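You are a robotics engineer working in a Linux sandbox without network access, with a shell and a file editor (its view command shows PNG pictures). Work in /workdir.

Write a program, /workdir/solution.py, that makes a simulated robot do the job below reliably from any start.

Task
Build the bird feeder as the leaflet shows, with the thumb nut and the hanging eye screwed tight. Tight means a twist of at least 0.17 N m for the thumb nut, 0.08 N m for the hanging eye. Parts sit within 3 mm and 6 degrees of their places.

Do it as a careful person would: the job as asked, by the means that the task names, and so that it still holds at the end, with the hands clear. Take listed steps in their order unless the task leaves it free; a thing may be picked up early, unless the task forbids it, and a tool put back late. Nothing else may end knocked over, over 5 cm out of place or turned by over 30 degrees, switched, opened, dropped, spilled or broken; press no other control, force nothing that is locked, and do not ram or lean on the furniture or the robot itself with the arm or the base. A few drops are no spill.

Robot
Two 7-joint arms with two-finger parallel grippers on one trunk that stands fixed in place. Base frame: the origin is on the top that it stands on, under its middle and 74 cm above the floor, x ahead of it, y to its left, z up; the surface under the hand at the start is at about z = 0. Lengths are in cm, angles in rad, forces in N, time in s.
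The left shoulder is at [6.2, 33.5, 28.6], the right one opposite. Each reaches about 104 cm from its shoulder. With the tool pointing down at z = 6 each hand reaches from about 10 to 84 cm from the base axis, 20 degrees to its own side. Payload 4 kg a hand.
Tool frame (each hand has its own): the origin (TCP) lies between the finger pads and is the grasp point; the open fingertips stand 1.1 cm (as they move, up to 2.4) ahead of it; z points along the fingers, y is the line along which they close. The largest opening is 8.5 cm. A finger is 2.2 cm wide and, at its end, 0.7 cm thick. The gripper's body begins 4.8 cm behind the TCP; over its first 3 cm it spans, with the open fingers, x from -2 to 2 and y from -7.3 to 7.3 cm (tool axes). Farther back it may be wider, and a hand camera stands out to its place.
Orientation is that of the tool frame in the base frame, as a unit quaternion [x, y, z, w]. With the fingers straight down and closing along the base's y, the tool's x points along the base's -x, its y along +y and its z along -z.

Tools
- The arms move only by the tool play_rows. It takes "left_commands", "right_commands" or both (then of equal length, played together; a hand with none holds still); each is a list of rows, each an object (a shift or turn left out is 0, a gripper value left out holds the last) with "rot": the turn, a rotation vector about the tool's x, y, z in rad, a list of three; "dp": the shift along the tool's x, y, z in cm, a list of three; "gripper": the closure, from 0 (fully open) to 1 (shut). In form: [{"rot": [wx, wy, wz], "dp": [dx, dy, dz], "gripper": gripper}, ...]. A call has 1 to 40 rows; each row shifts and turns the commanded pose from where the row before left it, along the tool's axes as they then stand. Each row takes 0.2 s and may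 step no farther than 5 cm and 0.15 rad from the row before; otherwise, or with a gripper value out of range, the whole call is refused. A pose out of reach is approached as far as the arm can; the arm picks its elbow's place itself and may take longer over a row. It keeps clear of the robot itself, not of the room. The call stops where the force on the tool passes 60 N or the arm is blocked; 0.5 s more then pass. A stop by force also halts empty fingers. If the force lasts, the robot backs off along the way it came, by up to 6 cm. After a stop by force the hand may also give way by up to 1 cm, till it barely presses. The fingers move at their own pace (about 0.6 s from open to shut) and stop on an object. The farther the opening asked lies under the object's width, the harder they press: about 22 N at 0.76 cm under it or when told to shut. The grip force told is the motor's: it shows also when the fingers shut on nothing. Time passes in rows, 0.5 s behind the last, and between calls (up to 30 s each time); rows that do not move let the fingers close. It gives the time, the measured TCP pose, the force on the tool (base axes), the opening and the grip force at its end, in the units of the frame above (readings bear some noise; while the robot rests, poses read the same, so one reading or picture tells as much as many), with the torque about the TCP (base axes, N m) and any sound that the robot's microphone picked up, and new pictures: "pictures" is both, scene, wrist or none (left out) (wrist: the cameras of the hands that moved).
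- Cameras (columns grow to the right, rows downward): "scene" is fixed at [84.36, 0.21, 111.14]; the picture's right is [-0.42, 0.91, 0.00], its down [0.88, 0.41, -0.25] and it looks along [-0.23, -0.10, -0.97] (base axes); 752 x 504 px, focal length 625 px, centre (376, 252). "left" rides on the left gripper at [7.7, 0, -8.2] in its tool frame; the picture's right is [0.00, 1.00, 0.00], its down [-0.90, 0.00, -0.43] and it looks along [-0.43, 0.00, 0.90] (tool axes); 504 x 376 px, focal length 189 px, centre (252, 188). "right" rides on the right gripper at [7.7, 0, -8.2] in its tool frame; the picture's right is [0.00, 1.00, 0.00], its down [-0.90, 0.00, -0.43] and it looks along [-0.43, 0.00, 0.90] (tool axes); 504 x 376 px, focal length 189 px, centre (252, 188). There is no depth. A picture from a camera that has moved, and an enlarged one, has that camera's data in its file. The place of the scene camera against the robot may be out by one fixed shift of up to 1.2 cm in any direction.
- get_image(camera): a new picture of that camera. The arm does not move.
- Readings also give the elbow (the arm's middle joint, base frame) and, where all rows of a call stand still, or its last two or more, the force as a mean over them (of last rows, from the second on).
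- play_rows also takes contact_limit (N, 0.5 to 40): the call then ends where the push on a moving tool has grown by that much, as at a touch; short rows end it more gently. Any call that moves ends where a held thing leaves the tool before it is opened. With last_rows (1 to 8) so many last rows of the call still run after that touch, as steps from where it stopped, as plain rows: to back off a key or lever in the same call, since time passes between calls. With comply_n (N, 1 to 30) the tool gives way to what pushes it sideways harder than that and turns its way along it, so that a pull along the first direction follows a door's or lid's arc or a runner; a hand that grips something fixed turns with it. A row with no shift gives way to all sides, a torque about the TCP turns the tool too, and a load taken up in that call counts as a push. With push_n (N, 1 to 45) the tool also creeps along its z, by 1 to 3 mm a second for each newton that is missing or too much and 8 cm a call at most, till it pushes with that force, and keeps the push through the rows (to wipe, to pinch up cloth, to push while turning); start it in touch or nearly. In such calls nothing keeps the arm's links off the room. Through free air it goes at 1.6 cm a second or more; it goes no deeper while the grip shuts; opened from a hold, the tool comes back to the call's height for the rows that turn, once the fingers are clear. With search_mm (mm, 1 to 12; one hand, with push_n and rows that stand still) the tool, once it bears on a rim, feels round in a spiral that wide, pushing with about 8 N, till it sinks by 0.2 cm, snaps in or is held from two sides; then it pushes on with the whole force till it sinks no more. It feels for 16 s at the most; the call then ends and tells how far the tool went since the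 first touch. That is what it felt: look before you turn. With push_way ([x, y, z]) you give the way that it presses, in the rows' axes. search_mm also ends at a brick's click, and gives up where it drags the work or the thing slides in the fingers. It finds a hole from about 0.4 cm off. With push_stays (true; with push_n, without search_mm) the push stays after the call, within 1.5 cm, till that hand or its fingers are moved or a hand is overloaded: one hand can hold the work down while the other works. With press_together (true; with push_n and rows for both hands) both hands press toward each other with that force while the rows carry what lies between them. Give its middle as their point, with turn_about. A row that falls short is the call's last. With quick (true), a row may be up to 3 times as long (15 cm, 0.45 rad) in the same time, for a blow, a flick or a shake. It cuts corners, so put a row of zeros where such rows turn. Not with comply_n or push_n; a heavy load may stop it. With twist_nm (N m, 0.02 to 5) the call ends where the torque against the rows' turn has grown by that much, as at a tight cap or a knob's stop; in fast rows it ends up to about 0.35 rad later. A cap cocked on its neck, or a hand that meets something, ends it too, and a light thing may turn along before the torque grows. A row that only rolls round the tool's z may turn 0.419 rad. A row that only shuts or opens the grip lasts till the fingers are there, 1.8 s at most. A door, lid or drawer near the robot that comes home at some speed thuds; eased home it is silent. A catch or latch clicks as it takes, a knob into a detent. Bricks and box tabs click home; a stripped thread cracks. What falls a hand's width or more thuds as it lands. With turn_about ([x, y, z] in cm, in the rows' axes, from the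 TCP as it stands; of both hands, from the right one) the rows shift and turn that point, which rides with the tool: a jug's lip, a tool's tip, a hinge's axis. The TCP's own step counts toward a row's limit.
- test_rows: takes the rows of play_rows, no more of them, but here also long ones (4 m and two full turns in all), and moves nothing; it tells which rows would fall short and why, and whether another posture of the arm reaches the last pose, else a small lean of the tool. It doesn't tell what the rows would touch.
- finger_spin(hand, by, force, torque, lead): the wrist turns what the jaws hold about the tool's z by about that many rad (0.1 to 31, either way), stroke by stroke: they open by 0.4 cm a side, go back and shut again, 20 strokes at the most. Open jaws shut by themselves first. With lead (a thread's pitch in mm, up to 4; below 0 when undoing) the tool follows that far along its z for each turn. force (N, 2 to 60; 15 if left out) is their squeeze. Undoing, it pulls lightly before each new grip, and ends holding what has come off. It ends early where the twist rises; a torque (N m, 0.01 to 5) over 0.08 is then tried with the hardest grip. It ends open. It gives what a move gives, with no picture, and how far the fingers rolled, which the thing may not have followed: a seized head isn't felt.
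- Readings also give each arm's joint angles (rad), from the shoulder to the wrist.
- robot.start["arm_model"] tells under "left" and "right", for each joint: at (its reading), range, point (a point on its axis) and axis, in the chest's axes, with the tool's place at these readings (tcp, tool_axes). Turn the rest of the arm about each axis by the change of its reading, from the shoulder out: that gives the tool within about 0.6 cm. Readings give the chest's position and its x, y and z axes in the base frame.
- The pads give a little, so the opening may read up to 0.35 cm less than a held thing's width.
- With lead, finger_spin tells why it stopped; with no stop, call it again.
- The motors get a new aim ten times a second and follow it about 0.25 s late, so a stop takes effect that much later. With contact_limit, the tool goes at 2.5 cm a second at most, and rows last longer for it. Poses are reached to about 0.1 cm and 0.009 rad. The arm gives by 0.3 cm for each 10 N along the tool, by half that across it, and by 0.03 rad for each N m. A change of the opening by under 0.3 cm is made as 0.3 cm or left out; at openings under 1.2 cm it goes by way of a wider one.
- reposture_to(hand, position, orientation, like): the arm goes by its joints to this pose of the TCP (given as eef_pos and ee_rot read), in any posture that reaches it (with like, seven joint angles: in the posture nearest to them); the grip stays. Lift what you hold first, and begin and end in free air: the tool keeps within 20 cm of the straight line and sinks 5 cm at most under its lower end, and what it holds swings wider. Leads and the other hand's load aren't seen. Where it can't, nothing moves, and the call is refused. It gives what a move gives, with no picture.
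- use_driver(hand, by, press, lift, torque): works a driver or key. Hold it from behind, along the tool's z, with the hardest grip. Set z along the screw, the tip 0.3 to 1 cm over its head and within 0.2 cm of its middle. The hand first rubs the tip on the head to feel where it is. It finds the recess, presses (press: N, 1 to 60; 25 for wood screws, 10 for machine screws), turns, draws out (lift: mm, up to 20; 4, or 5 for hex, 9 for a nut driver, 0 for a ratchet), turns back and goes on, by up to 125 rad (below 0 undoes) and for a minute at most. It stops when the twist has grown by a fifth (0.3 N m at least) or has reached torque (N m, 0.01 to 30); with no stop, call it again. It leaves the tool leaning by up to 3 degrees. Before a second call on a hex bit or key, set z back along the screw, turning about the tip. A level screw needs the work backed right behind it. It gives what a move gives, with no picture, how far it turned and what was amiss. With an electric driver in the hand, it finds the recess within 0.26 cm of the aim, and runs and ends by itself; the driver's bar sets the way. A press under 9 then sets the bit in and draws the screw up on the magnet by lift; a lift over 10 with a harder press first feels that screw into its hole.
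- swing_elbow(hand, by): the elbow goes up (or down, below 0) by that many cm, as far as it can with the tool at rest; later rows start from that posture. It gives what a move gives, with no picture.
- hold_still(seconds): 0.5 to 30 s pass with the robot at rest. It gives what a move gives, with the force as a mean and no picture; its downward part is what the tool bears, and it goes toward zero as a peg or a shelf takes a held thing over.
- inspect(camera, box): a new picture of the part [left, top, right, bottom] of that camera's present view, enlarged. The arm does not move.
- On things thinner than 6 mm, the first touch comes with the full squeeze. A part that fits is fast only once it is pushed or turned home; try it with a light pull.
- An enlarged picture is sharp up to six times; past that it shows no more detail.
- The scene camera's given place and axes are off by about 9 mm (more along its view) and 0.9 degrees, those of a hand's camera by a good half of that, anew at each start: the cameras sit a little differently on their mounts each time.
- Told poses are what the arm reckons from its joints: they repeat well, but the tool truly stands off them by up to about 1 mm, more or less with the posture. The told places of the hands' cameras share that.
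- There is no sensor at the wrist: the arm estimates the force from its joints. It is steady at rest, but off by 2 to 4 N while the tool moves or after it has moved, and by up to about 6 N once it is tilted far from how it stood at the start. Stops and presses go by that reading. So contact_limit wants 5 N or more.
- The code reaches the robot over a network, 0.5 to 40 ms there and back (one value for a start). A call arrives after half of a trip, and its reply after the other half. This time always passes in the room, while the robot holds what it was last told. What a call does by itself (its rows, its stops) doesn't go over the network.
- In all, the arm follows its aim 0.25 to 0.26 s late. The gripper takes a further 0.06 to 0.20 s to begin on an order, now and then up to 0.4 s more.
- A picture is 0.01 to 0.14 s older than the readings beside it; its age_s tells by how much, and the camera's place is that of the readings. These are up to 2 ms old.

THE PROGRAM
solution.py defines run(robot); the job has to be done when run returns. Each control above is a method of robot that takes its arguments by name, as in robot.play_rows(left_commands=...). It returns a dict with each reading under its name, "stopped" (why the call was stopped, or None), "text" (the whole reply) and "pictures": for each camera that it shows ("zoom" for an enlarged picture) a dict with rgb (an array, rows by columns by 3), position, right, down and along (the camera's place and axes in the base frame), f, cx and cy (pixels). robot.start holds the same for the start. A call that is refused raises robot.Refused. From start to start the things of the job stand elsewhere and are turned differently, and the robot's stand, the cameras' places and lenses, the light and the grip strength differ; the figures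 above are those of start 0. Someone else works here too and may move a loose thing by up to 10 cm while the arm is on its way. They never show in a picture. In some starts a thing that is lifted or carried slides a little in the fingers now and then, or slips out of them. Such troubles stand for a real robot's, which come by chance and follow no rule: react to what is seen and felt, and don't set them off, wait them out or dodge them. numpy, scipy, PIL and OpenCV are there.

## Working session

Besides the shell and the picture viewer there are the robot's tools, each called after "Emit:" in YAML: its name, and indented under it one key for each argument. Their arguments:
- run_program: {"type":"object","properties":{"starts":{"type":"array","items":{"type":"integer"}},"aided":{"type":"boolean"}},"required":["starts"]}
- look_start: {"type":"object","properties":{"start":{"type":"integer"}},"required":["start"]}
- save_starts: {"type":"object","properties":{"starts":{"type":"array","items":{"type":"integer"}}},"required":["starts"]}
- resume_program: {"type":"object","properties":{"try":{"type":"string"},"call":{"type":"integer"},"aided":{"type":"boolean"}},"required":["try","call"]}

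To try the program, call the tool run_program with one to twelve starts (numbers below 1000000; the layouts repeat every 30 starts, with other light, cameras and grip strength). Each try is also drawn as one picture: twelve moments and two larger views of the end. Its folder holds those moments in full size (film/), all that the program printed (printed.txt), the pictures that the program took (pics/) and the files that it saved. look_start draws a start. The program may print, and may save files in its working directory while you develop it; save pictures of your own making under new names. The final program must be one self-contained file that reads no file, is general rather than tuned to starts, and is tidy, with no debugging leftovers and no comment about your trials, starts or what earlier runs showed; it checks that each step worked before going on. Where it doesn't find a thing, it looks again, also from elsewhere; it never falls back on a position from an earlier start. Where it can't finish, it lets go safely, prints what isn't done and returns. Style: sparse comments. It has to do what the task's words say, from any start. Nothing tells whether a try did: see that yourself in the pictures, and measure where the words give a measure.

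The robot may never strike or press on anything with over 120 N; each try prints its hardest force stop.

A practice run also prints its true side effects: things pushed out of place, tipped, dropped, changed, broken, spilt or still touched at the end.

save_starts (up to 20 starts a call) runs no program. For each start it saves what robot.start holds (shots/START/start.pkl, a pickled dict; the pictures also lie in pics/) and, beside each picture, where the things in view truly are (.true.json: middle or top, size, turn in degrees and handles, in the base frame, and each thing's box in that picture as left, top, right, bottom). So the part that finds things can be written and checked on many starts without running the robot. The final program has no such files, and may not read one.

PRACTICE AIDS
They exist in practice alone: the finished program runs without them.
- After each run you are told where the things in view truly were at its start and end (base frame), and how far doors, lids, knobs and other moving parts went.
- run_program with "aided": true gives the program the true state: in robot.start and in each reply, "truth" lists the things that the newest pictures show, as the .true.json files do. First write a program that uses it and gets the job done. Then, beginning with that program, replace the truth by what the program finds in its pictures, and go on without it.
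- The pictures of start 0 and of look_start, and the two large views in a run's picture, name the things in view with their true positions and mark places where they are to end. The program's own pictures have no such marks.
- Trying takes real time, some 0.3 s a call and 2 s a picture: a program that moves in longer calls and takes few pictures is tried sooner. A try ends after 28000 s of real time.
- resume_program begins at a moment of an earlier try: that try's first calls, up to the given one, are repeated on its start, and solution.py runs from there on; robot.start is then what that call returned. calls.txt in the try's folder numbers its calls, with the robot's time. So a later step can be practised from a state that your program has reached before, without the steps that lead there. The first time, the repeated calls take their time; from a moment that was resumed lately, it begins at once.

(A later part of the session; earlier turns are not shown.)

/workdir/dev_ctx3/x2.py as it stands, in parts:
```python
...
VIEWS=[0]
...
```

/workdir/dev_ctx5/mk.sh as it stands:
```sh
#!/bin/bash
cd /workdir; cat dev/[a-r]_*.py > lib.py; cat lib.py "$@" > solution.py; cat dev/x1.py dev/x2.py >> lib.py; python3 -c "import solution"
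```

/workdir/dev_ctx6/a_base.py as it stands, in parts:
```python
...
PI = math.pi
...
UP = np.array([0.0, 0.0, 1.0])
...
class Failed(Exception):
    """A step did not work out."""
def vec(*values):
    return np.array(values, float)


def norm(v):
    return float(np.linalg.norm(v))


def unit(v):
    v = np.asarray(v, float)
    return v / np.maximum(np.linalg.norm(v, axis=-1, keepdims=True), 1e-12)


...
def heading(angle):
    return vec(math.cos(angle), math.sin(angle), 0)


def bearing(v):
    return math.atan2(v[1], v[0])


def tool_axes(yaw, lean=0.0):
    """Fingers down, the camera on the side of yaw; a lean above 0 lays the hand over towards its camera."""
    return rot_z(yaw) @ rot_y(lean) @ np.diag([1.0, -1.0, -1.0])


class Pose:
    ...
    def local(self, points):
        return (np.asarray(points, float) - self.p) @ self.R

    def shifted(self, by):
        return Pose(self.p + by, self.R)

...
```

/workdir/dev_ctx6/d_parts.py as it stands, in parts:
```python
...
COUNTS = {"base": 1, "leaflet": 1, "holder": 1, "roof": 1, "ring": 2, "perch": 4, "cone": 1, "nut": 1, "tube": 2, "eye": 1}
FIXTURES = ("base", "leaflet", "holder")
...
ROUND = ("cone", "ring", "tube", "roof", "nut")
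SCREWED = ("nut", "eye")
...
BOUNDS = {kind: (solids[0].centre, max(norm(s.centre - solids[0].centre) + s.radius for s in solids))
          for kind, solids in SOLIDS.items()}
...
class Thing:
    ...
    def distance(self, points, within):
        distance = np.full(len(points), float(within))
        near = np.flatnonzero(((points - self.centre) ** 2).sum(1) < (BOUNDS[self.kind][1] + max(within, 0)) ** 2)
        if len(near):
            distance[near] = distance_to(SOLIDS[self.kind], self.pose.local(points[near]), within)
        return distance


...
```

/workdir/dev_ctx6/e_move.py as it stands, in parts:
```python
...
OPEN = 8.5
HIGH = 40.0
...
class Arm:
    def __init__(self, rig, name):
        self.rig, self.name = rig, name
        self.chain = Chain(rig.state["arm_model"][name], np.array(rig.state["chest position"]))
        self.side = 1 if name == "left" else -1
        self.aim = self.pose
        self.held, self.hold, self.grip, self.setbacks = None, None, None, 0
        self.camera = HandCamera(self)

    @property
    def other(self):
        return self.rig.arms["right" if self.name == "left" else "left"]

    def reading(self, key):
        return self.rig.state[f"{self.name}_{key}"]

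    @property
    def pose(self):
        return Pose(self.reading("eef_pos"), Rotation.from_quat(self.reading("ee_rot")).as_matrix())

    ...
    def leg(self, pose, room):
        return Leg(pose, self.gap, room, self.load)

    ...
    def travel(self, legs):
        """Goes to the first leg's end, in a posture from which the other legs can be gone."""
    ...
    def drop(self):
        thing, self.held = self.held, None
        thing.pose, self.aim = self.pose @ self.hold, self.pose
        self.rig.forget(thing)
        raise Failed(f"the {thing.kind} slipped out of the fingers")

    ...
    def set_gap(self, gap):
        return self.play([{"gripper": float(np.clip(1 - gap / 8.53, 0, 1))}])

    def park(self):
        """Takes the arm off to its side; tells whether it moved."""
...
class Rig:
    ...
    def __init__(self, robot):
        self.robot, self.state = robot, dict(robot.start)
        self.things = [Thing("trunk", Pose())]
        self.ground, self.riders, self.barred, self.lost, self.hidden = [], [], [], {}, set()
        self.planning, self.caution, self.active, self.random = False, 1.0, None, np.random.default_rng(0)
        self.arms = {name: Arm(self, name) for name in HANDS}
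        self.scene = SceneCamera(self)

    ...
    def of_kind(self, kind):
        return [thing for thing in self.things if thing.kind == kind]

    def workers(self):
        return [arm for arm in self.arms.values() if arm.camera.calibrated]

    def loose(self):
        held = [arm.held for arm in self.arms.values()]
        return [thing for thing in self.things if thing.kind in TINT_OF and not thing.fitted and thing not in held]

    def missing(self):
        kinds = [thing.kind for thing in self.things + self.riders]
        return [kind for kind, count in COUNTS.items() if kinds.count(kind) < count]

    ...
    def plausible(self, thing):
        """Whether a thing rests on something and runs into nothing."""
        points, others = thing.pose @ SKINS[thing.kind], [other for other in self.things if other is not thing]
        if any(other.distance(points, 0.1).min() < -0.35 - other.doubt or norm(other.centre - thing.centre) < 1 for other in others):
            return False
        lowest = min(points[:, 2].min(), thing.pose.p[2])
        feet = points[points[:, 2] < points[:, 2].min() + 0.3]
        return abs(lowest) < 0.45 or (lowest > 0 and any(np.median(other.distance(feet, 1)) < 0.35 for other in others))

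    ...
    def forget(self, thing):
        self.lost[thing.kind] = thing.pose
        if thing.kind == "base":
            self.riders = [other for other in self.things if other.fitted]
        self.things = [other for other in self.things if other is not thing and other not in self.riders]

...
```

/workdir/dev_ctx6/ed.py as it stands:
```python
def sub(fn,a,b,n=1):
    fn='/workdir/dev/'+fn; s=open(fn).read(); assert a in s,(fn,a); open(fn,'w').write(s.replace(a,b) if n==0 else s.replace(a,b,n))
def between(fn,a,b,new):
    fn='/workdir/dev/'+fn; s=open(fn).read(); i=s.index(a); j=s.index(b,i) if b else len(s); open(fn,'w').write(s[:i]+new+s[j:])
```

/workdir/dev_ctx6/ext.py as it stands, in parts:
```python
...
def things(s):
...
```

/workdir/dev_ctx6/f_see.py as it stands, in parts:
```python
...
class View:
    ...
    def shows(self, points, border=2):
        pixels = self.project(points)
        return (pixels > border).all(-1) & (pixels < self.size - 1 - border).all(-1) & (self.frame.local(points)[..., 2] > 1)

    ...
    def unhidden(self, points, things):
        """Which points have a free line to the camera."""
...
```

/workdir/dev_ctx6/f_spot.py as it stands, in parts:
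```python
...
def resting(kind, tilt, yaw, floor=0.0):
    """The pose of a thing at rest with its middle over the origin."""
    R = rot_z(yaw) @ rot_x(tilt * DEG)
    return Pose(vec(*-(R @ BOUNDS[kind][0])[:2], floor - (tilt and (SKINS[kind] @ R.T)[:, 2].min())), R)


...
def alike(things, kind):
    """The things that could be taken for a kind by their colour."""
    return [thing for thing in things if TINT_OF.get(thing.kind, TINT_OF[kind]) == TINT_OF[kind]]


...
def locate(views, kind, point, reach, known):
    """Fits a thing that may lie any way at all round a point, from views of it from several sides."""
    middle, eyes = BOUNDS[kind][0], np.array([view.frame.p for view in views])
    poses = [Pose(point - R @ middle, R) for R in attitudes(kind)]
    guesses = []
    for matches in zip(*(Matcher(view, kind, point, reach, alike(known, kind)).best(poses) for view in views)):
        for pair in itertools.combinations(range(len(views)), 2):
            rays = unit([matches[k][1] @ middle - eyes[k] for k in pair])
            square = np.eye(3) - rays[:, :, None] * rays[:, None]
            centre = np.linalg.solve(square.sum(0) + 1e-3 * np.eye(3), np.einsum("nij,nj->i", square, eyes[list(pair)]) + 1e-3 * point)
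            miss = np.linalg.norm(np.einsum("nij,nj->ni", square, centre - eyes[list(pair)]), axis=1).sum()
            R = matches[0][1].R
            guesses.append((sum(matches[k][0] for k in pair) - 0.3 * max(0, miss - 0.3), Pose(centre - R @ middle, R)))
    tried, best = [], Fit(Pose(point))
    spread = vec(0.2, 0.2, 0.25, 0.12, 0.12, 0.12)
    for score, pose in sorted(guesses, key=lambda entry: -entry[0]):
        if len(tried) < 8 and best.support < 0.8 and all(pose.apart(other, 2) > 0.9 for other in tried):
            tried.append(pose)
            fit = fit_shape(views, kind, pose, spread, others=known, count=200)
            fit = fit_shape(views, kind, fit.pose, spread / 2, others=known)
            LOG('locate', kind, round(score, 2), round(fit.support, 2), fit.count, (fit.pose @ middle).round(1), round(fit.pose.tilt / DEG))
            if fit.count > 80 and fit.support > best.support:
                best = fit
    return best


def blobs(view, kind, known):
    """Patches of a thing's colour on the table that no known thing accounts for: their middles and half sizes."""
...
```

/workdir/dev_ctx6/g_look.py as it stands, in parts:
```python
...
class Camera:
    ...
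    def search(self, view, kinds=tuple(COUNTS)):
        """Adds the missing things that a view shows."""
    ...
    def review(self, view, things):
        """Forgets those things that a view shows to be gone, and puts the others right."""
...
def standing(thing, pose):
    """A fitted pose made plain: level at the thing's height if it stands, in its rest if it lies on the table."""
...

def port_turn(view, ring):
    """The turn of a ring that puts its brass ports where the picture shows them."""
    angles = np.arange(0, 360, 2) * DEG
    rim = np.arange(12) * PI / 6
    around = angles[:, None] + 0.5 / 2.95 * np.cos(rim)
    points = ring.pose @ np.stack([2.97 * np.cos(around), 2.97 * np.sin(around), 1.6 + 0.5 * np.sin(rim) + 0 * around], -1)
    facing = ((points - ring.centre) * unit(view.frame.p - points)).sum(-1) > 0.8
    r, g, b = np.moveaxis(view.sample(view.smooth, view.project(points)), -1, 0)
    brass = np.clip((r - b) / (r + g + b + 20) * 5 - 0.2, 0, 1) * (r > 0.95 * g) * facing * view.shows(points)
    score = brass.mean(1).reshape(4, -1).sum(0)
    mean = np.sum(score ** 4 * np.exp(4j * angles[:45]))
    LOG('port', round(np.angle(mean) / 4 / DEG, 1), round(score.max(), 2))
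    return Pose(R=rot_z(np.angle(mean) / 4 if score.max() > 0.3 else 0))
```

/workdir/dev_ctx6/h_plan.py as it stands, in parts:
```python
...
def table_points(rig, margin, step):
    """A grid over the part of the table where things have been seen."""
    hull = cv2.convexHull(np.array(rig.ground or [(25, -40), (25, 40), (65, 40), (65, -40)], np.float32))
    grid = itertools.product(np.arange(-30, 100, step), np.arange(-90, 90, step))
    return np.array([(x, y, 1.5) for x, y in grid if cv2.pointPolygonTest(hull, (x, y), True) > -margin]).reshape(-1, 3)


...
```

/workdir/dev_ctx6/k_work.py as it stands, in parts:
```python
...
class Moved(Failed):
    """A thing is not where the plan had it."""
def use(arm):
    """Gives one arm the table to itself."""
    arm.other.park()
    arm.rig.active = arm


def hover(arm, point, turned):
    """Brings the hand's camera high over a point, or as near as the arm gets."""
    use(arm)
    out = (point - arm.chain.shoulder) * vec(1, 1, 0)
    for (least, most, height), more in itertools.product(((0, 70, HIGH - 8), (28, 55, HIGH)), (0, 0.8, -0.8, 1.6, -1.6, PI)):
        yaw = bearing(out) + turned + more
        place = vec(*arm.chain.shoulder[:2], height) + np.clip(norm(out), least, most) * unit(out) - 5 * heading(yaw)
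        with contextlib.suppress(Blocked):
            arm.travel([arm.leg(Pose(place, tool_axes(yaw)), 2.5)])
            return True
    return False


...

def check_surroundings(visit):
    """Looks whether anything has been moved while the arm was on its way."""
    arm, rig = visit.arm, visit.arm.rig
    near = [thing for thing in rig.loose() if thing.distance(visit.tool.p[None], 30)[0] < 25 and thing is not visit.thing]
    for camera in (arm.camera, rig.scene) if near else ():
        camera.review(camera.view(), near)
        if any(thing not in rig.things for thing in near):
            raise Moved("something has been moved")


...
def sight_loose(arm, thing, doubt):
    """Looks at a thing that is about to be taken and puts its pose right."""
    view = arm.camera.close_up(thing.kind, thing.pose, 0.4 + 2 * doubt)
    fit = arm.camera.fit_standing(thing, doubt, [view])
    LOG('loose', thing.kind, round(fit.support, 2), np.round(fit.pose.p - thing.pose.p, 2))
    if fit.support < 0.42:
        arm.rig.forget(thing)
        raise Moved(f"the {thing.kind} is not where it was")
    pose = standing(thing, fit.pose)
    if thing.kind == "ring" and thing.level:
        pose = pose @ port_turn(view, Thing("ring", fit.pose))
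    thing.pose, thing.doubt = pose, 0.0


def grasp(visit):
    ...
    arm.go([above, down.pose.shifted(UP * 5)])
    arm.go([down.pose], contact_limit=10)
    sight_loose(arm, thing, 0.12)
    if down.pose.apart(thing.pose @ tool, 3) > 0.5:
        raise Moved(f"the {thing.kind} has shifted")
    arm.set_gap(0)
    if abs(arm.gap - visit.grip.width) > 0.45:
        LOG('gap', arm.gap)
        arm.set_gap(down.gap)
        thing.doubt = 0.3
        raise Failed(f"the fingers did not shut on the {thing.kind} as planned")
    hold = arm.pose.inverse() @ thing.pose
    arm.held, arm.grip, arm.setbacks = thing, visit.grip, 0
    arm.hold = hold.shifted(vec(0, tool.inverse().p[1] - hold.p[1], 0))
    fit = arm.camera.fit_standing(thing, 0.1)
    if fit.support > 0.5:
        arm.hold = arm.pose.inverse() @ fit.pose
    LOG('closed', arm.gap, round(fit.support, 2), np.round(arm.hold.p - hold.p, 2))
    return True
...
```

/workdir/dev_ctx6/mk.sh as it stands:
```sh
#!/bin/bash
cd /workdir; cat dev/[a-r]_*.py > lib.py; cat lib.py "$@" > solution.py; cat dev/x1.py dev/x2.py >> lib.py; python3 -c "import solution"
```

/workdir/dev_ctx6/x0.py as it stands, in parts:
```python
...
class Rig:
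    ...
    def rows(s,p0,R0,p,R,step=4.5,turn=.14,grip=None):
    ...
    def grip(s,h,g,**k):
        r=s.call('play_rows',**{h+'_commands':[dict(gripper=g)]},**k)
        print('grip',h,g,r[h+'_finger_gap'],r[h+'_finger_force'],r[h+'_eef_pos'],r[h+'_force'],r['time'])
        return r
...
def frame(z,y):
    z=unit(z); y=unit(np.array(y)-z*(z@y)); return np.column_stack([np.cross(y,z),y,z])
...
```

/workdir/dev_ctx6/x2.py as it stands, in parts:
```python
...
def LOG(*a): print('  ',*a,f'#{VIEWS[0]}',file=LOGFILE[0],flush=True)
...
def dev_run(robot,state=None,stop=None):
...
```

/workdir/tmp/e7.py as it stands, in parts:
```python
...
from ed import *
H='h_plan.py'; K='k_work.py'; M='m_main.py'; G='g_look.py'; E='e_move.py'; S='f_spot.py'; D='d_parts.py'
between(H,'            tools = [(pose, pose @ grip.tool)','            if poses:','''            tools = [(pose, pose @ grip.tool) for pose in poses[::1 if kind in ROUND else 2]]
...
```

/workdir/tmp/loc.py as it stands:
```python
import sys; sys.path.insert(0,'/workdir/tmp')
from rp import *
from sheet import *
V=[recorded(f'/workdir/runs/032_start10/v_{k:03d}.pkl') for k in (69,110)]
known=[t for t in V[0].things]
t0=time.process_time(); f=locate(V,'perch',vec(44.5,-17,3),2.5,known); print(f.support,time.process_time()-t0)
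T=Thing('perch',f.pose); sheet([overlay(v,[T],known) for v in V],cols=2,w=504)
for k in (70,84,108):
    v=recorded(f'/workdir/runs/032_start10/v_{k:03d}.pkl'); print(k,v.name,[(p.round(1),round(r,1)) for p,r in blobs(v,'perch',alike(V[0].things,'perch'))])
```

```bash
cd /workdir; cat > tmp/e8.py <<'EOF'
import sys; sys.path.insert(0,'/workdir/dev')
from ed import *
between('k_work.py','def hover(arm, point, turned):','def check_surroundings(visit):','''def hover(rig, point, turned, facing=None):
    """Brings a hand's camera high over a point, or as near as an arm gets; tells whether that worked."""
    arms = sorted(rig.workers() or rig.arms.values(), key=lambda arm: abs(norm((point - arm.chain.shoulder)[:2]) - 35) + 12 * (arm is not rig.active))
    for arm, (least, most, height), more in itertools.product(arms, ((0, 70, HIGH - 8), (28, 55, HIGH)), (0, 0.8, -0.8, 1.6, -1.6, PI)):
        use(arm)
        out = (point - arm.chain.shoulder) * vec(1, 1, 0)
        yaw = bearing(out if facing is None else point - facing) + turned + more
        place = vec(*arm.chain.shoulder[:2], height) + np.clip(norm(out), least, most) * unit(out) - 5 * heading(yaw)
        with contextlib.suppress(Blocked):
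            arm.travel([arm.leg(Pose(place, tool_axes(yaw)), 2.5)])
            return True
    return False


def examine(rig, kind, point, reach):
    """Looks from several sides for a part that may lie any way at all round a point."""
    around, views = point + (reach + BOUNDS[kind][1]) * np.vstack([np.eye(3), -np.eye(3)]), []
    for angle in bearing(point) + np.array([0, 4, 8, 2, 6, 10, 1, 5, 9, 3, 7, 11]) * PI / 6:
        eye = vec(*point[:2], HIGH) + 0.4 * (HIGH - point[2]) * heading(angle)
        sight = np.linspace(point, eye, 60)[8:]
        if len(views) < 3 and all(norm(eye - view.frame.p) > 0.35 * (HIGH - point[2]) for view in views):
            if all(thing.distance(sight, 1).min() > 0 for thing in rig.things) and hover(rig, eye, 0, point):
                views += [view for view in [rig.active.camera.view(around, 0)] if view.shows(point, 20)]
    fit = locate(views, kind, point, reach, rig.things)
    if fit.support > 0.55:
        thing = Thing(kind, levelled(kind, fit.pose), 0.15)
        thing.fitted = kind in SCREWED and thing.pose.tilt < 0.3 and norm((thing.pose.p - rig.base.pose.p)[:2]) < 0.5
        rig.things.append(thing)


def survey(rig, needed, kinds=tuple(COUNTS)):
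    """Finds what is missing: by the scene camera, then with the arms out of its way, then with the hands.
    What stays hidden is left till it is needed."""
    views, examined = [], []

    def lacking():
        return [kind for kind in needed if not any(kind in SCREWED or not thing.fitted for thing in rig.of_kind(kind))]

    def wanted():
        return [kind for kind in rig.missing() if kind in lacking() or (kind in kinds and kind not in rig.hidden)]

    def strays():
        return [kind for kind in wanted() if kind in rig.lost and kind not in FIXTURES and "base" not in rig.missing()]

    def complete(camera):
        views.append(camera.view())
        camera.review(views[-1], rig.loose())
        camera.search(views[-1], kinds)
        for kind in strays() if camera is not rig.scene else ():
            spots = [spot for spot in blobs(views[-1], kind, alike(rig.things, kind)) if norm(spot[0] - views[-1].frame.p) < 60]
            for point, reach in sorted(spots, key=lambda spot: norm(spot[0] - rig.lost[kind].p))[:2]:
                if kind in wanted() and len(examined) < 8 and all(norm(point - old) > 3 for old in examined):
                    examined.append(point)
                    examine(rig, kind, point + UP, reach + 1)
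        return not wanted()

    def lookouts():
        """Where things were last, then round the feeder, then what no picture has shown, then all over the table."""
        for kind in wanted():
            places = [rig.lost[kind]] if kind in rig.lost else [holder.pose for holder in rig.of_kind("holder") if kind == "perch"]
            yield from ((place.p, turned) for place in places for turned in (0, 2.2) if kind in wanted())
        yield from ((rig.base.pose.p + 16 * heading(k * PI / 2), 0, rig.base.pose.p) for k in range(4) if strays())
        for turned in (0, PI):
            points = table_points(rig, 12 if len(rig.ground) > 5 else 40, 4.0)
            points = points[np.min([thing.distance(points, 2) for thing in rig.things], 0) > 1]
            for _ in range(6):
                for view in views:
                    points = points[~(view.shows(points, 12) & view.unhidden(points, rig.things) & (view.f > 3 * view.frame.local(points)[:, 2]))]
                if len(points):
                    near = np.linalg.norm(points[:, None] - points, axis=2) < 14
                    pull = near.sum(1) / (10 + np.min([np.linalg.norm(points - thing.centre, axis=1) for thing in rig.things], 0))
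                    yield points[pull.argmax()], turned
                    points = points[~near[pull.argmax()]]
            views.clear()

    if complete(rig.scene) or (any([arm.park() for arm in rig.arms.values()]) and complete(rig.scene)):
        return
    if any(hover(rig, *lookout) and complete(rig.active.camera) for lookout in lookouts()):
        return
    rig.hidden |= set(wanted())
    if lacking():
        raise Failed("not found: " + ", ".join(lacking()))


def search_seats(rig, seats):
    """A part that was lost over its place may have dropped in there."""
    kind = seats[0].kind
    for seat in seats:
        point = rig.base.pose @ seat.pose @ BOUNDS[kind][0]
        if kind in rig.missing() and kind in rig.lost and norm((rig.lost[kind].p - point)[:2]) < 4:
            examine(rig, kind, point, 4.0)


''')
sub('k_work.py','''        arm.rig.forget(thing)
        raise Moved(f"the {thing.kind} is not where it was")''','''        arm.rig.refute(thing)
        raise Moved(f"the {thing.kind} is not where it was")''')
sub('k_work.py','''        arm.set_gap(down.gap)
        thing.doubt = 0.3
''','''        arm.set_gap(down.gap)
        arm.rig.refute(thing)
''')
sub('e_move.py','''    @property
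    def base(self):''','''    def refute(self, thing):
        """Forgets a thing that has proved not to lie as it seemed; one picture will not put it there again."""
        self.refuted.append(thing)
        self.forget(thing)

    @property
    def base(self):''')
sub('e_move.py','self.ground, self.riders, self.barred, self.lost, self.hidden = [], [], [], {}, set()','self.ground, self.riders, self.barred, self.refuted, self.lost, self.hidden = [], [], [], [], {}, set()')
sub('e_move.py','''        lowest = min(points[:, 2].min(), thing.pose.p[2])
''','''        if any(old.kind == thing.kind and norm(old.centre - thing.centre) < 1 for old in self.refuted):
            return False
        lowest = min(points[:, 2].min(), thing.pose.p[2])
''')
sub('g_look.py','''def port_turn(view, ring):''','''def levelled(kind, pose):
    """The same for a pose that was found without a guess."""
    thing = Thing(kind, pose)
    if thing.level:
        over = pose.tilt > 1 and kind not in ("ring", "tube")
        upright = resting(kind, 180 * over, pose.yaw * (kind not in ROUND))
        shift = thing.centre - upright @ BOUNDS[kind][0]
        return upright.shifted(shift * vec(1, 1, abs(shift[2]) > 0.3))
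    return standing(thing, pose)


def port_turn(view, ring):''')
sub('f_spot.py','''            if fit.count > 80 and fit.support > best.support:
                best = fit''','''            taken = any(other.kind == kind and norm(other.centre - fit.pose @ middle) < 1.2 for other in known)
            if fit.count > 80 and fit.support > best.support and not taken:
                best = fit''')
EOF
python3 tmp/e8.py; grep -n "hover(" dev/*.py; grep -n "sight_loose\|is not where" runs/032_start10/log.txt | head -3; sed -n '/slipped/,+40p' runs/032_start10/log.txt | cut -c1-200 | head -70
```

```text
dev/k_work.py:13:def hover(rig, point, turned, facing=None):
dev/k_work.py:34:            if all(thing.distance(sight, 1).min() > 0 for thing in rig.things) and hover(rig, eye, 0, point):
dev/k_work.py:90:    if any(hover(rig, *lookout) and complete(rig.active.camera) for lookout in lookouts()):
193:Setback: the perch is not where it was.
296:Setback: the perch is not where it was.
405:Setback: the perch is not where it was.
Setback: the perch slipped out of the fingers.
   -- call 147 t 186.8 #68
   seat perch 0.13 [-0.05  0.08  0.3 ] 0.0 #69
   spots perch [(0.37, 30.0, 49.0), (0.34, 37.0, 42.0)] #70
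   spots perch [(0.32, 43.0, -19.0), (0.34, 44.0, -4.0), (0.52, 51.0, -8.0), (0.33, 65.0, -15.0), (0.36, 62.0, -18.0), (0.37, 59.0, -21.0), (0.36, 59.0, -21.0)] #70
   confirm scene perch 0.54 0.92 [50.6 -7.6  0. ] 0 False #71
   confirm scene perch 0.54 0.86 [50.9 -7.4  0.8] 0 False #71
   confirm scene perch 0.38 0.42 [ 59.3 -21.6  -0. ] 0 True #72
   confirm scene perch 0.38 0.41 [ 59.6 -21.1   1.2] 0 True #72
   confirm scene perch 0.38 0.38 [ 59.9 -20.7   2.2] 0 False #72
   confirm scene perch 0.37 0.47 [ 58.7 -22.2   0. ] 0 True #72
   confirm scene perch 0.37 0.46 [ 59.1 -21.7   1.2] 0 True #72
   confirm scene perch 0.37 0.45 [ 59.3 -21.2   2.2] 0 False #72
   confirm scene perch 0.34 0.05 [ 58.8 -22.1  -0. ] 0 True #72
   confirm scene perch 0.3 0.13 [ 58.2 -22.    0. ] 0 True #72
   confirm scene perch 0.36 0.37 [ 59.3 -21.6   0. ] 0 True #73
   confirm scene perch 0.35 0.29 [ 58.4 -20.8   0. ] 0 True #73
   confirm scene perch 0.33 0.05 [ 58.8 -22.    0. ] 0 True #73
   confirm scene perch 0.35 0.36 [ 61.3 -19.6   0. ] 0 True #74
   confirm scene perch 0.34 0.35 [ 61.3 -19.6   0. ] 0 True #74
   confirm scene perch 0.31 0.05 [ 61.3 -19.7   0. ] 0 True #74
   confirm scene perch 0.34 0.39 [ 64.5 -16.5   0. ] 0 True #76
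   confirm scene perch 0.32 0.4 [ 64.5 -16.4   0. ] 0 True #76
   confirm scene perch 0.32 0.39 [ 64.8 -16.    1.2] 0 True #76
   spots perch [(0.37, 31.0, 49.0), (0.35, 37.0, 42.0)] #77
   spots perch [(0.31, 43.0, -19.0), (0.35, 44.0, -4.0), (0.52, 51.0, -8.0), (0.34, 65.0, -15.0), (0.35, 62.0, -18.0), (0.37, 59.0, -21.0), (0.35, 59.0, -21.0)] #77
   confirm scene perch 0.54 0.95 [50.6 -7.6  0. ] 0 False #78
   confirm scene perch 0.54 0.86 [50.9 -7.4  0.8] 0 False #78
   confirm scene perch 0.37 0.32 [ 59.5 -21.5   0. ] 0 True #79
   confirm scene perch 0.36 0.28 [ 58.4 -20.8   0. ] 0 True #79
   confirm scene perch 0.33 0.06 [ 59.1 -21.8   0. ] 0 True #79
   confirm scene perch 0.3 0.12 [ 58.5 -22.1   0. ] 0 True #79
   confirm scene perch 0.37 0.37 [ 59.4 -21.6   0. ] 0 True #80
   confirm scene perch 0.35 0.28 [ 58.4 -20.8   0. ] 0 True #80
   confirm scene perch 0.33 0.07 [ 59.  -21.8   0. ] 0 True #80
   confirm scene perch 0.34 0.35 [ 61.5 -19.5  -0. ] 0 True #81
   confirm scene perch 0.33 0.36 [ 61.7 -19.2  -0. ] 0 True #81
   confirm scene perch 0.3 0.05 [ 61.3 -19.6   0. ] 0 True #81
   confirm scene perch 0.34 0.39 [ 64.4 -16.5   0. ] 0 True #83
   confirm scene perch 0.32 0.39 [ 64.5 -16.4   0. ] 0 True #83
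   spots perch [] #84
```

```bash
cd /workdir; cat > dev/x3.py <<'EOF'
def force_drops(robot,plan):
    """plan(kind, k, random) -> phase or None for the k-th first taking of a kind"""
    global take, line_up
    R=np.random.default_rng(int(robot.start['pictures']['scene']['rgb'].sum())%100000)
    st=dict(phase=None,seen={},again=False); real_take,real_line,real_play=take,line_up,Arm.play
    def spill(arm):
        builtins_print('FORCED',st['phase'],arm.held.kind,(arm.pose@arm.hold).p.round(),f'#{VIEWS[0]}'); LOG('FORCED',st['phase'])
        st['phase']=None; st['again']=True
        try: arm.set_gap(min(arm.gap+2,OPEN))
        finally:
            if arm.held:
                t=arm.held; arm.held=None; arm.set_gap(0); arm.held=t; arm.drop()
    def take(visit):
        real_take(visit); arm=visit.arm
        if arm.held and visit.grip.final and not st['again']:
            k=arm.held.kind; st['seen'][k]=st['seen'].get(k,0)+1; st['phase']=plan(k,st['seen'][k],R)
            if st['phase']=='lift': spill(arm)
    def line_up(visit):
        if st['phase'] in('top','mid'): spill(visit.arm)
        r=real_line(visit)
        if st['phase']=='mouth': spill(visit.arm)
        st['again']=False
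        return r
    def play(s,rows,**o):
        if st['phase']=='mid' and s.held and len(rows)>6:
            n=int(len(rows)*R.uniform(.3,.8)); real_play(s,rows[:n],**o); spill(s)
        return real_play(s,rows,**o)
    Arm.play=play
import builtins; builtins_print=builtins.print
EOF
cat > dev/t_drop.py <<'EOF'
def run(robot):
    force_drops(robot,lambda k,n,R:R.choice(['lift','mid','top','mouth']) if R.random()<(.3 if k=='perch' else .0 if k=='roof' else .5) else None)
    dev_run(robot)
EOF
bash dev/mk.sh dev/x1.py dev/x2.py dev/x3.py dev/t_drop.py; (OMP_NUM_THREADS=1 python3 tmp/loc.py 2>&1 | tail -8 | cut -c1-200)
```

```text
   locate perch 1.21 0.86 708 [ 45.3 -18.4   4. ] 66 #0
0.8646788597106934 6.7243612079999995
70 scene [(array([ 43.6, -19. ,   1.5]), 2.4), (array([ 74.3, -32. ,   1.5]), 1.6), (array([45.1, 11. ,  1.5]), 1.5), (array([56.8,  1.5,  1.5]), 1.5), (array([29.4, 49.1,  1.5]), 5.5), (array([36.4, 
84 right [(array([ 44.4, -18. ,   1.5]), 2.5)]
108 right [(array([ 45.7, -16.8,   1.5]), 2.8), (array([ 77.6, -37.2,   1.5]), 1.5)]
```

Emit:
run_program:
  starts: [1,29,7,9,11]
  aided: true

```text
start 1: the program ran to its end; ended at 1088 s after 862 calls; force stops 0; side effects: none; picture: runs/033_start1/film.png
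truly, at the start (base frame, cm): feeder base middle [49.7, -10.1, 11.3], turned 140.0 degrees; perch middle [63.1, 0.8, 2.3], turned -61.0 degrees; perch middle [82.4, -33.8, 2.3], turned -155.0 degrees; perch middle [65.8, -20.3, 3.5], turned -144.0 degrees; perch middle [78.4, -12.9, 2.3], turned 132.0 degrees; seed cone middle [21.1, 0.9, 1.4], turned 28.0 degrees; port ring middle [33.1, 12.1, 1.6], turned -143.0 degrees; seed tube middle [43.7, -28.3, 2.8], turned 136.0 degrees; port ring middle [29.9, 23.3, 1.6], turned -75.0 degrees; seed tube middle [41.6, 6.1, 2.8], turned 128.0 degrees; feeder roof middle [64.9, -42.6, 2.3], turned -79.0 degrees; thumb nut middle [40.0, -2.0, 0.8], turned 122.0 degrees; hanging eye middle [73.9, -5.5, 0.8], turned 173.0 degrees; leaflet middle [37.8, -47.8, 13.3], turned 126.0 degrees; perch holder middle [62.1, -20.8, 1.1], turned 119.0 degrees
truly, at the end (base frame, cm): feeder base middle [50.0, -9.9, 11.3], turned 137.0 degrees; perch middle [50.2, -16.1, 3.1], turned 2.0 degrees; perch middle [49.8, -3.6, 3.1], turned -178.0 degrees; perch middle [43.8, -10.0, 3.1], turned -88.0 degrees; perch middle [56.2, -9.7, 3.1], turned -88.0 degrees; seed cone middle [49.9, -9.9, 2.9], turned 22.0 degrees; port ring middle [49.9, -9.9, 2.4], turned 137.0 degrees; seed tube middle [50.0, -9.9, 13.3], turned 136.0 degrees; port ring middle [50.0, -9.9, 9.7], turned -132.0 degrees; seed tube middle [49.9, -9.9, 6.0], turned 115.0 degrees; feeder roof middle [50.0, -9.9, 17.7], turned -76.0 degrees; thumb nut middle [50.0, -9.9, 20.7], turned 36.0 degrees; hanging eye middle [50.0, -9.9, 23.8], turned -23.0 degrees; leaflet middle [37.8, -47.8, 13.3], turned 126.0 degrees
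FORCED lift cone [21.  1.  7.] #112
Setback: the cone slipped out of the fingers. #112
FORCED lift ring [30. 23.  7.] #138
Setback: the ring slipped out of the fingers. #138
FORCED lift tube [ 44. -28.   7.] #163
Setback: the tube slipped out of the fingers. #163
FORCED mid nut [45. -6. 24.] #234
Setback: the nut slipped out of the fingers. #234
Setback: the fingers did not shut on the nut as planned. #251
FORCED lift eye [30. -6.  7.] #310
Setback: the eye slipped out of the fingers. #310
The feeder is built. #335

start 29: the program ran to its end; ended at 1537 s after 1415 calls; force stops 0; side effects: none; picture: runs/033_start29/film.png
truly, at the start (base frame, cm): feeder base middle [23.1, 24.3, 11.3], turned -162.0 degrees; perch middle [47.9, 39.1, 2.3], turned -11.0 degrees; perch middle [27.7, 59.3, 2.3], turned 100.0 degrees; perch middle [19.6, 46.5, 2.3], turned -24.0 degrees; perch middle [22.8, 57.8, 2.3], turned -44.0 degrees; seed cone middle [16.4, 39.1, 1.4], turned -102.0 degrees; port ring middle [6.4, 17.3, 1.6], turned 23.0 degrees; seed tube middle [-2.5, 24.0, 2.8], turned -177.0 degrees; port ring middle [-11.4, 13.0, 1.6], turned -121.0 degrees; seed tube middle [10.9, 6.6, 2.8], turned -66.0 degrees; feeder roof middle [58.8, 50.7, 2.3], turned 165.0 degrees; thumb nut middle [10.4, 46.1, 0.8], turned 177.0 degrees; hanging eye middle [38.6, 66.1, 0.8], turned -91.0 degrees; perch holder middle [34.6, 43.1, 1.1], turned -135.0 degrees; leaflet middle [58.5, 17.0, 13.3], turned -132.0 degrees
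truly, at the end (base frame, cm): feeder base middle [23.1, 24.3, 11.3], turned -162.0 degrees; perch middle [20.3, 18.8, 3.1], turned 152.0 degrees; perch middle [17.6, 27.2, 3.1], turned 63.0 degrees; perch middle [26.0, 29.9, 3.1], turned -27.0 degrees; perch middle [28.7, 21.5, 3.1], turned -115.0 degrees; seed cone middle [23.1, 24.3, 2.9], turned -127.0 degrees; port ring middle [6.4, 17.3, 1.6], turned 23.0 degrees; seed tube middle [23.1, 24.9, 6.2], turned -166.0 degrees; port ring middle [23.2, 24.3, 2.4], turned -157.0 degrees; seed tube middle [42.2, 53.5, 2.8], turned -60.0 degrees; feeder roof middle [58.8, 50.7, 2.3], turned 165.0 degrees; thumb nut middle [10.4, 46.1, 0.8], turned 177.0 degrees; hanging eye middle [38.6, 66.1, 0.8], turned -91.0 degrees
FORCED lift perch [28. 59.  7.] #82
Setback: the perch slipped out of the fingers. #82
Setback: the perch is not where it was. #101
FORCED mid tube [23. 24. 29.] #175
Setback: the tube slipped out of the fingers. #175
Stopped: the work makes no headway. Not done: tube, ring, tube, roof, nut, eye #596

start 7: the program ran to its end; ended at 8839 s after 2753 calls; force stops 0; side effects: feeder tube1 on the floor; picture: runs/033_start7/film.png
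truly, at the start (base frame, cm): feeder base middle [45.0, -9.9, 11.3], turned 59.0 degrees; perch middle [70.4, -29.6, 2.3], turned 70.0 degrees; perch middle [63.6, -0.2, 2.3], turned -57.0 degrees; perch middle [62.9, -28.6, 0.5], turned 18.0 degrees; perch middle [79.7, -25.0, 2.3], turned 148.0 degrees; seed cone middle [62.1, -6.5, 1.4], turned 165.0 degrees; port ring middle [55.7, 5.7, 1.6], turned 127.0 degrees; seed tube middle [23.0, 3.4, 2.8], turned 166.0 degrees; port ring middle [42.1, 16.5, 1.6], turned 41.0 degrees; seed tube middle [33.5, 25.4, 2.8], turned 10.0 degrees; feeder roof middle [62.8, -37.9, 2.3], turned -26.0 degrees; thumb nut middle [28.0, -4.8, 0.8], turned -105.0 degrees; hanging eye middle [75.6, -12.3, 0.8], turned -163.0 degrees; perch holder middle [54.6, -25.5, 1.1], turned 118.0 degrees; leaflet middle [43.8, -50.3, 13.3], turned 145.0 degrees
truly, at the end (base frame, cm): feeder base middle [45.0, -9.9, 11.3], turned 59.0 degrees; perch middle [43.4, -3.9, 3.1], turned 14.0 degrees; perch middle [38.9, -11.4, 3.1], turned -75.0 degrees; perch middle [51.0, -8.4, 3.1], turned 104.0 degrees; perch middle [46.5, -15.9, 3.1], turned -168.0 degrees; seed cone middle [45.0, -9.8, 2.9], turned -167.0 degrees; port ring middle [44.9, -10.0, 2.4], turned 59.0 degrees; seed tube middle [45.0, -10.0, 6.1], turned 105.0 degrees; port ring middle [45.0, -10.0, 9.7], turned 149.0 degrees; seed tube middle [61.9, 54.1, -71.2], turned -33.0 degrees; feeder roof middle [62.8, -37.9, 2.3], turned -26.0 degrees; thumb nut middle [28.0, -4.8, 0.8], turned -105.0 degrees; hanging eye middle [75.6, -12.3, 0.8], turned -163.0 degrees; leaflet middle [43.8, -50.3, 13.3], turned 145.0 degrees
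FORCED mouth perch [ 39. -12.   3.] #55
Setback: the perch slipped out of the fingers. #55
FORCED lift perch [ 39. -11.   8.] #91
Setback: the perch slipped out of the fingers. #91
FORCED top perch [51. -8.  8.] #125
Setback: the perch slipped out of the fingers. #125
Setback: the ring is not where it was. #164
FORCED top ring [ 45. -10.  30.] #177
Setback: the ring slipped out of the fingers. #177
FORCED lift tube [33. 25.  7.] #205
Setback: the tube slipped out of the fingers. #205
Setback: not found: tube. #316
Setback: not found: tube. #356
Setback: not found: tube. #401
Setback: not found: tube. #441
Setback: not found: tube. #484
Setback: not found: tube. #525
Setback: not found: tube. #567
Setback: not found: tube. #609
Setback: not found: tube. #651
Setback: not found: tube. #692
Stopped: not found: tube. Not done: tube, roof, nut, eye #692

start 9: the program ran to its end; ended at 881 s after 330 calls; force stops 0; side effects: none; picture: runs/033_start9/film.png
truly, at the start (base frame, cm): feeder base middle [32.1, 7.2, 11.3], turned 137.0 degrees; perch middle [50.0, -17.6, 2.3], turned 21.0 degrees; perch middle [62.4, 8.5, 2.3], turned -50.0 degrees; perch middle [45.8, 11.7, 2.3], turned -58.0 degrees; perch middle [41.8, -6.2, 2.3], turned -84.0 degrees; seed cone middle [16.5, 32.7, 1.4], turned 65.0 degrees; port ring middle [34.3, 28.3, 1.6], turned -101.0 degrees; seed tube middle [26.7, 39.5, 2.8], turned -38.0 degrees; port ring middle [26.0, 23.8, 1.6], turned -137.0 degrees; seed tube middle [16.7, 13.0, 2.8], turned -151.0 degrees; feeder roof middle [62.2, -26.0, 2.3], turned 28.0 degrees; hanging eye middle [61.7, -7.1, 0.8], turned -46.0 degrees; perch holder middle [50.2, -6.4, 1.1], turned 135.0 degrees; leaflet middle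 [26.8, -26.3, 13.3], turned 133.0 degrees
truly, at the end (base frame, cm): feeder base middle [32.0, 7.2, 11.3], turned 137.0 degrees; perch middle [38.2, 7.4, 3.1], turned -90.0 degrees; perch middle [32.3, 1.1, 3.1], turned 2.0 degrees; perch middle [32.1, 5.0, 2.5], turned -180.0 degrees; perch middle [25.8, 7.0, 3.1], turned 92.0 degrees; seed cone middle [16.5, 32.7, 1.4], turned 65.0 degrees; port ring middle [34.3, 28.3, 1.6], turned -101.0 degrees; seed tube middle [26.7, 39.5, 2.8], turned -38.0 degrees; port ring middle [26.0, 23.8, 1.6], turned -137.0 degrees; seed tube middle [16.7, 13.0, 2.8], turned -151.0 degrees; feeder roof middle [62.2, -26.0, 2.3], turned 28.0 degrees; thumb nut middle [8.5, 23.7, 0.8], turned -94.0 degrees; hanging eye middle [61.7, -7.1, 0.8], turned -46.0 degrees
FORCED mouth perch [32.  1.  3.] #72
Setback: the perch slipped out of the fingers. #72
FORCED top perch [32. 14.  8.] #96
Setback: the perch slipped out of the fingers. #96
Setback: no way to take the perch is free. #135
Setback: no way to take the perch is free. #136
Setback: no way to take the perch is free. #137
Setback: no way to take the perch is free. #138
Setback: no way to take the perch is free. #139
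Setback: no way to take the perch is free. #140
Setback: no way to take the perch is free. #141
Setback: no way to take the perch is free. #142
Setback: no way to take the perch is free. #143
Setback: no way to take the perch is free. #144
Setback: no way to take the perch is free. #145
Setback: no way to take the perch is free. #146
Setback: no way to take the perch is free. #147
Setback: no way to take the perch is free. #148
Stopped: no way to take the perch is free. Not done: perch, cone, ring, tube, ring, tube, roof, nut, eye #148

start 11: the program ran to its end; ended at 980 s after 747 calls; force stops 0; side effects: none; picture: runs/033_start11/film.png
truly, at the start (base frame, cm): feeder base middle [44.0, 2.9, 11.3], turned 129.0 degrees; perch middle [75.7, -8.3, 2.3], turned 38.0 degrees; perch middle [46.8, 18.4, 2.3], turned 48.0 degrees; perch middle [69.5, -4.7, 2.3], turned -66.0 degrees; perch middle [24.6, -5.1, 2.3], turned 55.0 degrees; seed cone middle [55.5, -4.3, 1.4], turned -42.0 degrees; port ring middle [41.7, 21.8, 1.6], turned -48.0 degrees; seed tube middle [14.0, 22.4, 2.8], turned 124.0 degrees; port ring middle [32.0, 12.7, 1.6], turned 99.0 degrees; seed tube middle [33.2, 26.5, 2.8], turned 131.0 degrees; feeder roof middle [72.6, -23.3, 2.3], turned 51.0 degrees; thumb nut middle [22.1, 14.3, 0.8], turned -85.0 degrees; hanging eye middle [48.8, -25.5, 0.8], turned 15.0 degrees; perch holder middle [57.3, -13.4, 1.1], turned 135.0 degrees; leaflet middle [39.2, -44.2, 13.3], turned 127.0 degrees
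truly, at the end (base frame, cm): feeder base middle [43.7, 3.8, 11.3], turned 121.0 degrees; perch middle [42.1, -2.3, 3.1], turned 166.0 degrees; perch middle [45.2, 9.8, 3.1], turned 166.0 degrees; perch middle [37.7, 5.3, 3.1], turned -104.0 degrees; perch middle [49.7, 2.2, 3.1], turned 76.0 degrees; seed cone middle [43.7, 3.8, 2.9], turned -58.0 degrees; port ring middle [43.7, 3.8, 2.4], turned -63.0 degrees; seed tube middle [43.7, 3.7, 13.3], turned 80.0 degrees; port ring middle [43.6, 3.8, 9.7], turned -150.0 degrees; seed tube middle [43.7, 3.9, 6.0], turned 84.0 degrees; feeder roof middle [43.7, 3.8, 17.7], turned 38.0 degrees; thumb nut middle [43.7, 3.8, 20.7], turned -132.0 degrees; hanging eye middle [43.7, 3.8, 23.8], turned 81.0 degrees; leaflet middle [39.2, -44.2, 13.3], turned 127.0 degrees
FORCED lift ring [32. 13.  7.] #119
Setback: the ring slipped out of the fingers. #119
FORCED mouth tube [44.  3. 23.] #148
Setback: the tube slipped out of the fingers. #148
FORCED top ring [44.  3. 30.] #173
Setback: the ring slipped out of the fingers. #173
Setback: play_rows was refused (row 1 steps farther than a row can; nothing moved). #267
The feeder is built. #278
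```

```bash
cd /workdir; sed -n '/FORCED mid/,$p' runs/033_start29/log.txt | cut -c1-170 | head -60; echo ......; grep -n "REFUSED" -B32 -A25 runs/033_start11/log.txt | cut -c1-170
```

```text
   FORCED mid #175
   heard: thud #175
Setback: the tube slipped out of the fingers.
   -- call 435 t 616.2 #175
   hop 0.09 0.05 760.8 #176
   hop 0.01 0.03 764.0 #176
   hop 0.01 0.07 767.2 #176
   locate tube 1.64 0.55 1025 [23.4 24.8  6.3] 24 #178
   locate tube 1.6 0.55 992 [23.2 25.   6. ] 24 #178
   locate tube 1.48 0.37 1060 [23.3 24.4  7.4] 59 #178
   locate tube 1.46 0.37 990 [23.5 24.3  7.5] 76 #178
   locate tube 1.43 0.48 1022 [23.4 24.9  6.6] 30 #178
   locate tube 1.37 0.33 1094 [23.5 24.2  7.3] 93 #178
   locate tube 1.34 0.58 1028 [23.4 24.7  6.4] 24 #178
   locate tube 1.28 0.4 872 [23.3 25.   5.4] 75 #178
   TAKE tube left [11.  6.  3.] True 0.4 771.5 #179
   loose tube 0.77 [-0.06  0.37 -0.13] #182
   loose tube 0.77 [ 0.02 -0.01 -0.05] #183
   closed 4.92 0.73 [ 0.04  0.06 -0.01] #184
   hold 0.84 [0.02 0.   0.01] [0.  0.4 0. ] 4.92 #185
   hold 0.83 [0.   0.01 0.01] [-0.  -0.2  0. ] 4.92 #188
   -- call 488 t 805.5 #189
   TAKE tube left [42. 54.  3.] True 0.4 805.5 #190
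   loose tube 0.79 [ 0.01 -0.09 -0.12] #193
   loose tube 0.74 [-0.01 -0.01 -0.14] #194
   closed 4.92 0.67 [0.02 0.03 0.12] #195
   hold 0.83 [-0.01 -0.   -0.01] [-0.  -0.1 -0. ] 4.92 #196
   hold 0.79 [-0.02  0.    0.01] [ 0. -0.  0.] 4.92 #199
   -- call 513 t 825.9 #200
   TAKE tube left [42. 54.  3.] True 0.4 825.9 #201
   loose tube 0.79 [-0.03  0.03 -0.14] #204
   loose tube 0.77 [-0.01 -0.03 -0.18] #205
   closed 4.92 0.72 [0.02 0.02 0.16] #206
   hold 0.79 [-0.03 -0.   -0.03] [-0. -0. -0.] 4.92 #207
   hold 0.8 [-0.01 -0.   -0.01] [-0. -0. -0.] 4.92 #210
   -- call 538 t 845.6 #211
   TAKE tube left [42. 54.  3.] True 0.4 845.6 #212
   loose tube 0.81 [-0.07  0.03 -0.11] #215
   loose tube 0.76 [-0.02 -0.01 -0.15] #216
   closed 4.88 0.73 [0.01 0.02 0.13] #217
   hold 0.82 [0.01 0.   0.02] [ 0.  -0.1 -0. ] 4.88 #218
   hold 0.82 [0. 0. 0.] [ 0. -0. -0.] 4.88 #221
   -- call 563 t 865.5 #222
   TAKE tube left [42. 54.  3.] True 0.4 865.5 #223
   loose tube 0.82 [-0.02 -0.   -0.13] #226
   loose tube 0.71 [-0.01 -0.03 -0.15] #227
   closed 4.88 0.74 [-0.04  0.02  0.13] #228
   hold 0.78 [-0.01  0.    0.01] [ 0.   0.1 -0. ] 4.88 #229
   hold 0.8 [-0.01  0.06  0.03] [ 0.1 -0.2 -0. ] 4.88 #232
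   -- call 588 t 885.0 #233
   TAKE tube left [42. 54.  3.] True 0.4 885.0 #234
   loose tube 0.82 [-0.01  0.01 -0.14] #237
   loose tube 0.71 [ 0.02 -0.02 -0.13] #238
   closed 4.85 0.71 [0.01 0.04 0.11] #239
   hold 0.77 [-0.   -0.    0.01] [-0.  0.  0.] 4.85 #240
   hold 0.79 [-0.01 -0.    0.  ] [-0. -0. -0.] 4.85 #243
   -- call 613 t 905.1 #244
   TAKE tube left [42. 54.  3.] True 0.4 905.1 #245
   loose tube 0.82 [-0.03  0.01 -0.14] #248
   loose tube 0.71 [ 0.02 -0.03 -0.12] #249
......
301-   stroke 7 True 3.14 [0.25 0.23 0.  ] 2.33 F[-5.  -4.3 -0.7] M[ 0.44  0.44 -0.09] #242
302-   stroke 8 True 3.14 [ 0.26  0.27 -0.02] 2.33 F[-5.4 -4.8 -1.4] M[ 0.47  0.22 -0.09] #242
303-   stroke 9 True 3.14 [ 0.25  0.27 -0.03] 2.33 F[-5.8 -3.6 -1.7] M[ 0.33  0.29 -0.13] #242
304-   stroke 10 True 3.14 [ 0.07  0.2  -0.09] 2.33 F[-5.3  1.8  7.8] M[0.36 0.3  0.06] #242
305-   stroke 11 True 3.14 [ 0.15  0.2  -0.65] 2.33 F[-2.7  1.7 -1.4] M[0.53 0.36 0.15] #242
306-   stopped: the twist at the wrist rose to the torque asked for #242
307-   base 0.96 [-0.046  0.175 -0.056] #243
308-   rod 0.31 [-0.019 -0.01   0.001] #243
309-   after 0.8 [-0.02 -0.01  0.03] 0.0 t 806.3 #244
310-   -- call 621 t 806.3 #244
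311-   TAKE eye right [ 49. -24.   1.] False 1.0 806.3 #245
312-   loose eye 0.85 [-0.04  0.01  0.01] #248
313-   loose eye 0.96 [0.02 0.02 0.01] #249
314-   closed 2.77 0.98 [-0.04  0.03  0.06] #250
315-   hold 0.97 [0.02 0.   0.01] [-0.   0.1 -0. ] 2.77 #251
316-   -- call 635 t 819.7 #251
317-   LAY [21. 12.  0.] 0 #251
318-   hop 0.03 0.09 823.7 #251
319-   hop 0.01 0.06 826.2 #251
320-   hop 0.01 0.05 828.6 #251
321-   hop 0.07 0.02 831.1 #251
322-   hop 0.06 0.07 834.2 #251
323-   hop 0.02 0.08 836.7 #251
324-   hold 0.97 [0.03 0.01 0.03] [-0.   0.1 -0. ] 2.77 #254
325-   -- call 654 t 845.6 #255
326-   TAKE eye right [21. 12.  1.] False 1.0 845.6 #256
327-   loose eye 0.91 [ 0.09 -0.06 -0.02] #259
328-   loose eye 0.99 [-0.    0.01 -0.04] #260
329-   closed 0.55 0.92 [ 0.01 -0.12  0.02] #261
330-   hold 1.0 [-0.02 -0.   -0.01] [ 0.  -0.2 -0. ] 0.55 #262
331-   -- call 668 t 858.3 #262
332-   hop 0.01 0.04 862.8 #262
333:   REFUSED reposture_to it found no way there; nothing moved [1.16 0.58 0.24 1.38 1.39 0.34 1.3 ] #262
334-   hop 0.07 0.07 864.5 #262
335-   hop 0.01 0.14 866.3 #262
336-   hop 0.03 0.04 869.3 #262
337-   hop 0.04 0.05 872.5 #262
338-   base 0.93 [ 0.025  0.018 -0.064] #264
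339-   rod 0.35 [ 0.001 -0.006  0.   ] #264
340-   hold 0.91 [ 0.25 -0.02  0.32] [ 0.2 -7.3  0.2] 0.55 #265
341-   base 0.93 [ 0.    -0.001 -0.05 ] #266
342-   rod 0.92 [ 0.005 -0.012 -0.   ] #266
343-   lower [0.02 0.   0.14] [ 0.5 -2.5  1.8] #266
344-   hold 0.92 [-0.01  0.01  0.  ] [-0.  -0.1  0. ] 0.55 #267
345-   stroke 0 True 3.14 [-0.7  -0.13  0.19] 0.55 F[-5.4 -4.   3.7] M[0.29 0.46 0.05] #267
346-   stroke 1 True 3.14 [-0.74 -0.15  0.3 ] 0.55 F[-5.1 -5.5  6.7] M[ 0.57  0.54 -0.05] #267
347:   REFUSED play_rows row 1 steps farther than a row can; nothing moved 0 #267
348-Setback: play_rows was refused (row 1 steps farther than a row can; nothing moved).
349-   -- call 695 t 901.5 #267
350-   loose eye 0.56 [-0.31 -0.49 -0.01] #274
351-   loose eye 1.0 [-0.19 -0.08 -0.27] #275
352-   closed 0.55 0.87 [0.12 0.04 0.06] #276
353-   stroke 0 True 3.14 [-0.5  -0.17 -0.1 ] 0.55 F[ 5.4 -3.6 -0.6] M[ 0.45  0.47 -0.05] #276
354-   stroke 1 True 3.14 [-0.55 -0.18 -0.08] 0.55 F[ 2.1 -5.9 -0.4] M[ 0.45  0.18 -0.01] #276
355-   stroke 2 True 3.14 [-0.53 -0.17 -0.13] 0.55 F[ 3.  -5.4  0.1] M[0.43 0.24 0.02] #276
356-   stroke 3 True 3.14 [-0.56 -0.21 -0.1 ] 0.55 F[ 3.3 -5.4 -0.3] M[ 0.41  0.19 -0.02] #276
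357-   stroke 4 True 3.14 [-0.52 -0.19 -0.1 ] 0.55 F[ 3.7 -4.8 -1.3] M[0.57 0.29 0.03] #276
358-   stroke 5 True 3.14 [-0.56 -0.17 -0.15] 0.55 F[ 4.  -5.6 -1.3] M[ 0.56  0.45 -0.15] #276
359-   stopped: stopped in row 10 (right hand): the torque grew by the amount asked; the commanded pose is now the measured one #276
360-   stroke 6 False 2.13 [-0.4  -0.24 -0.07] 0.55 F[ 0.5 -1.7 -0.8] M[0.33 0.25 0.19] #276
361-   on 0.67 F[-1.7  0.8  2.9] M[0.38 0.06 0.33] #276
362-   base 0.9 [ 0.032  0.234 -0.073] #277
363-   rod 0.13 [-0.003  0.001  0.   ] #277
364-   after 0.99 [-0.03 -0.03 -0.02] 0.0 t 974.1 #278
365-The feeder is built.
```

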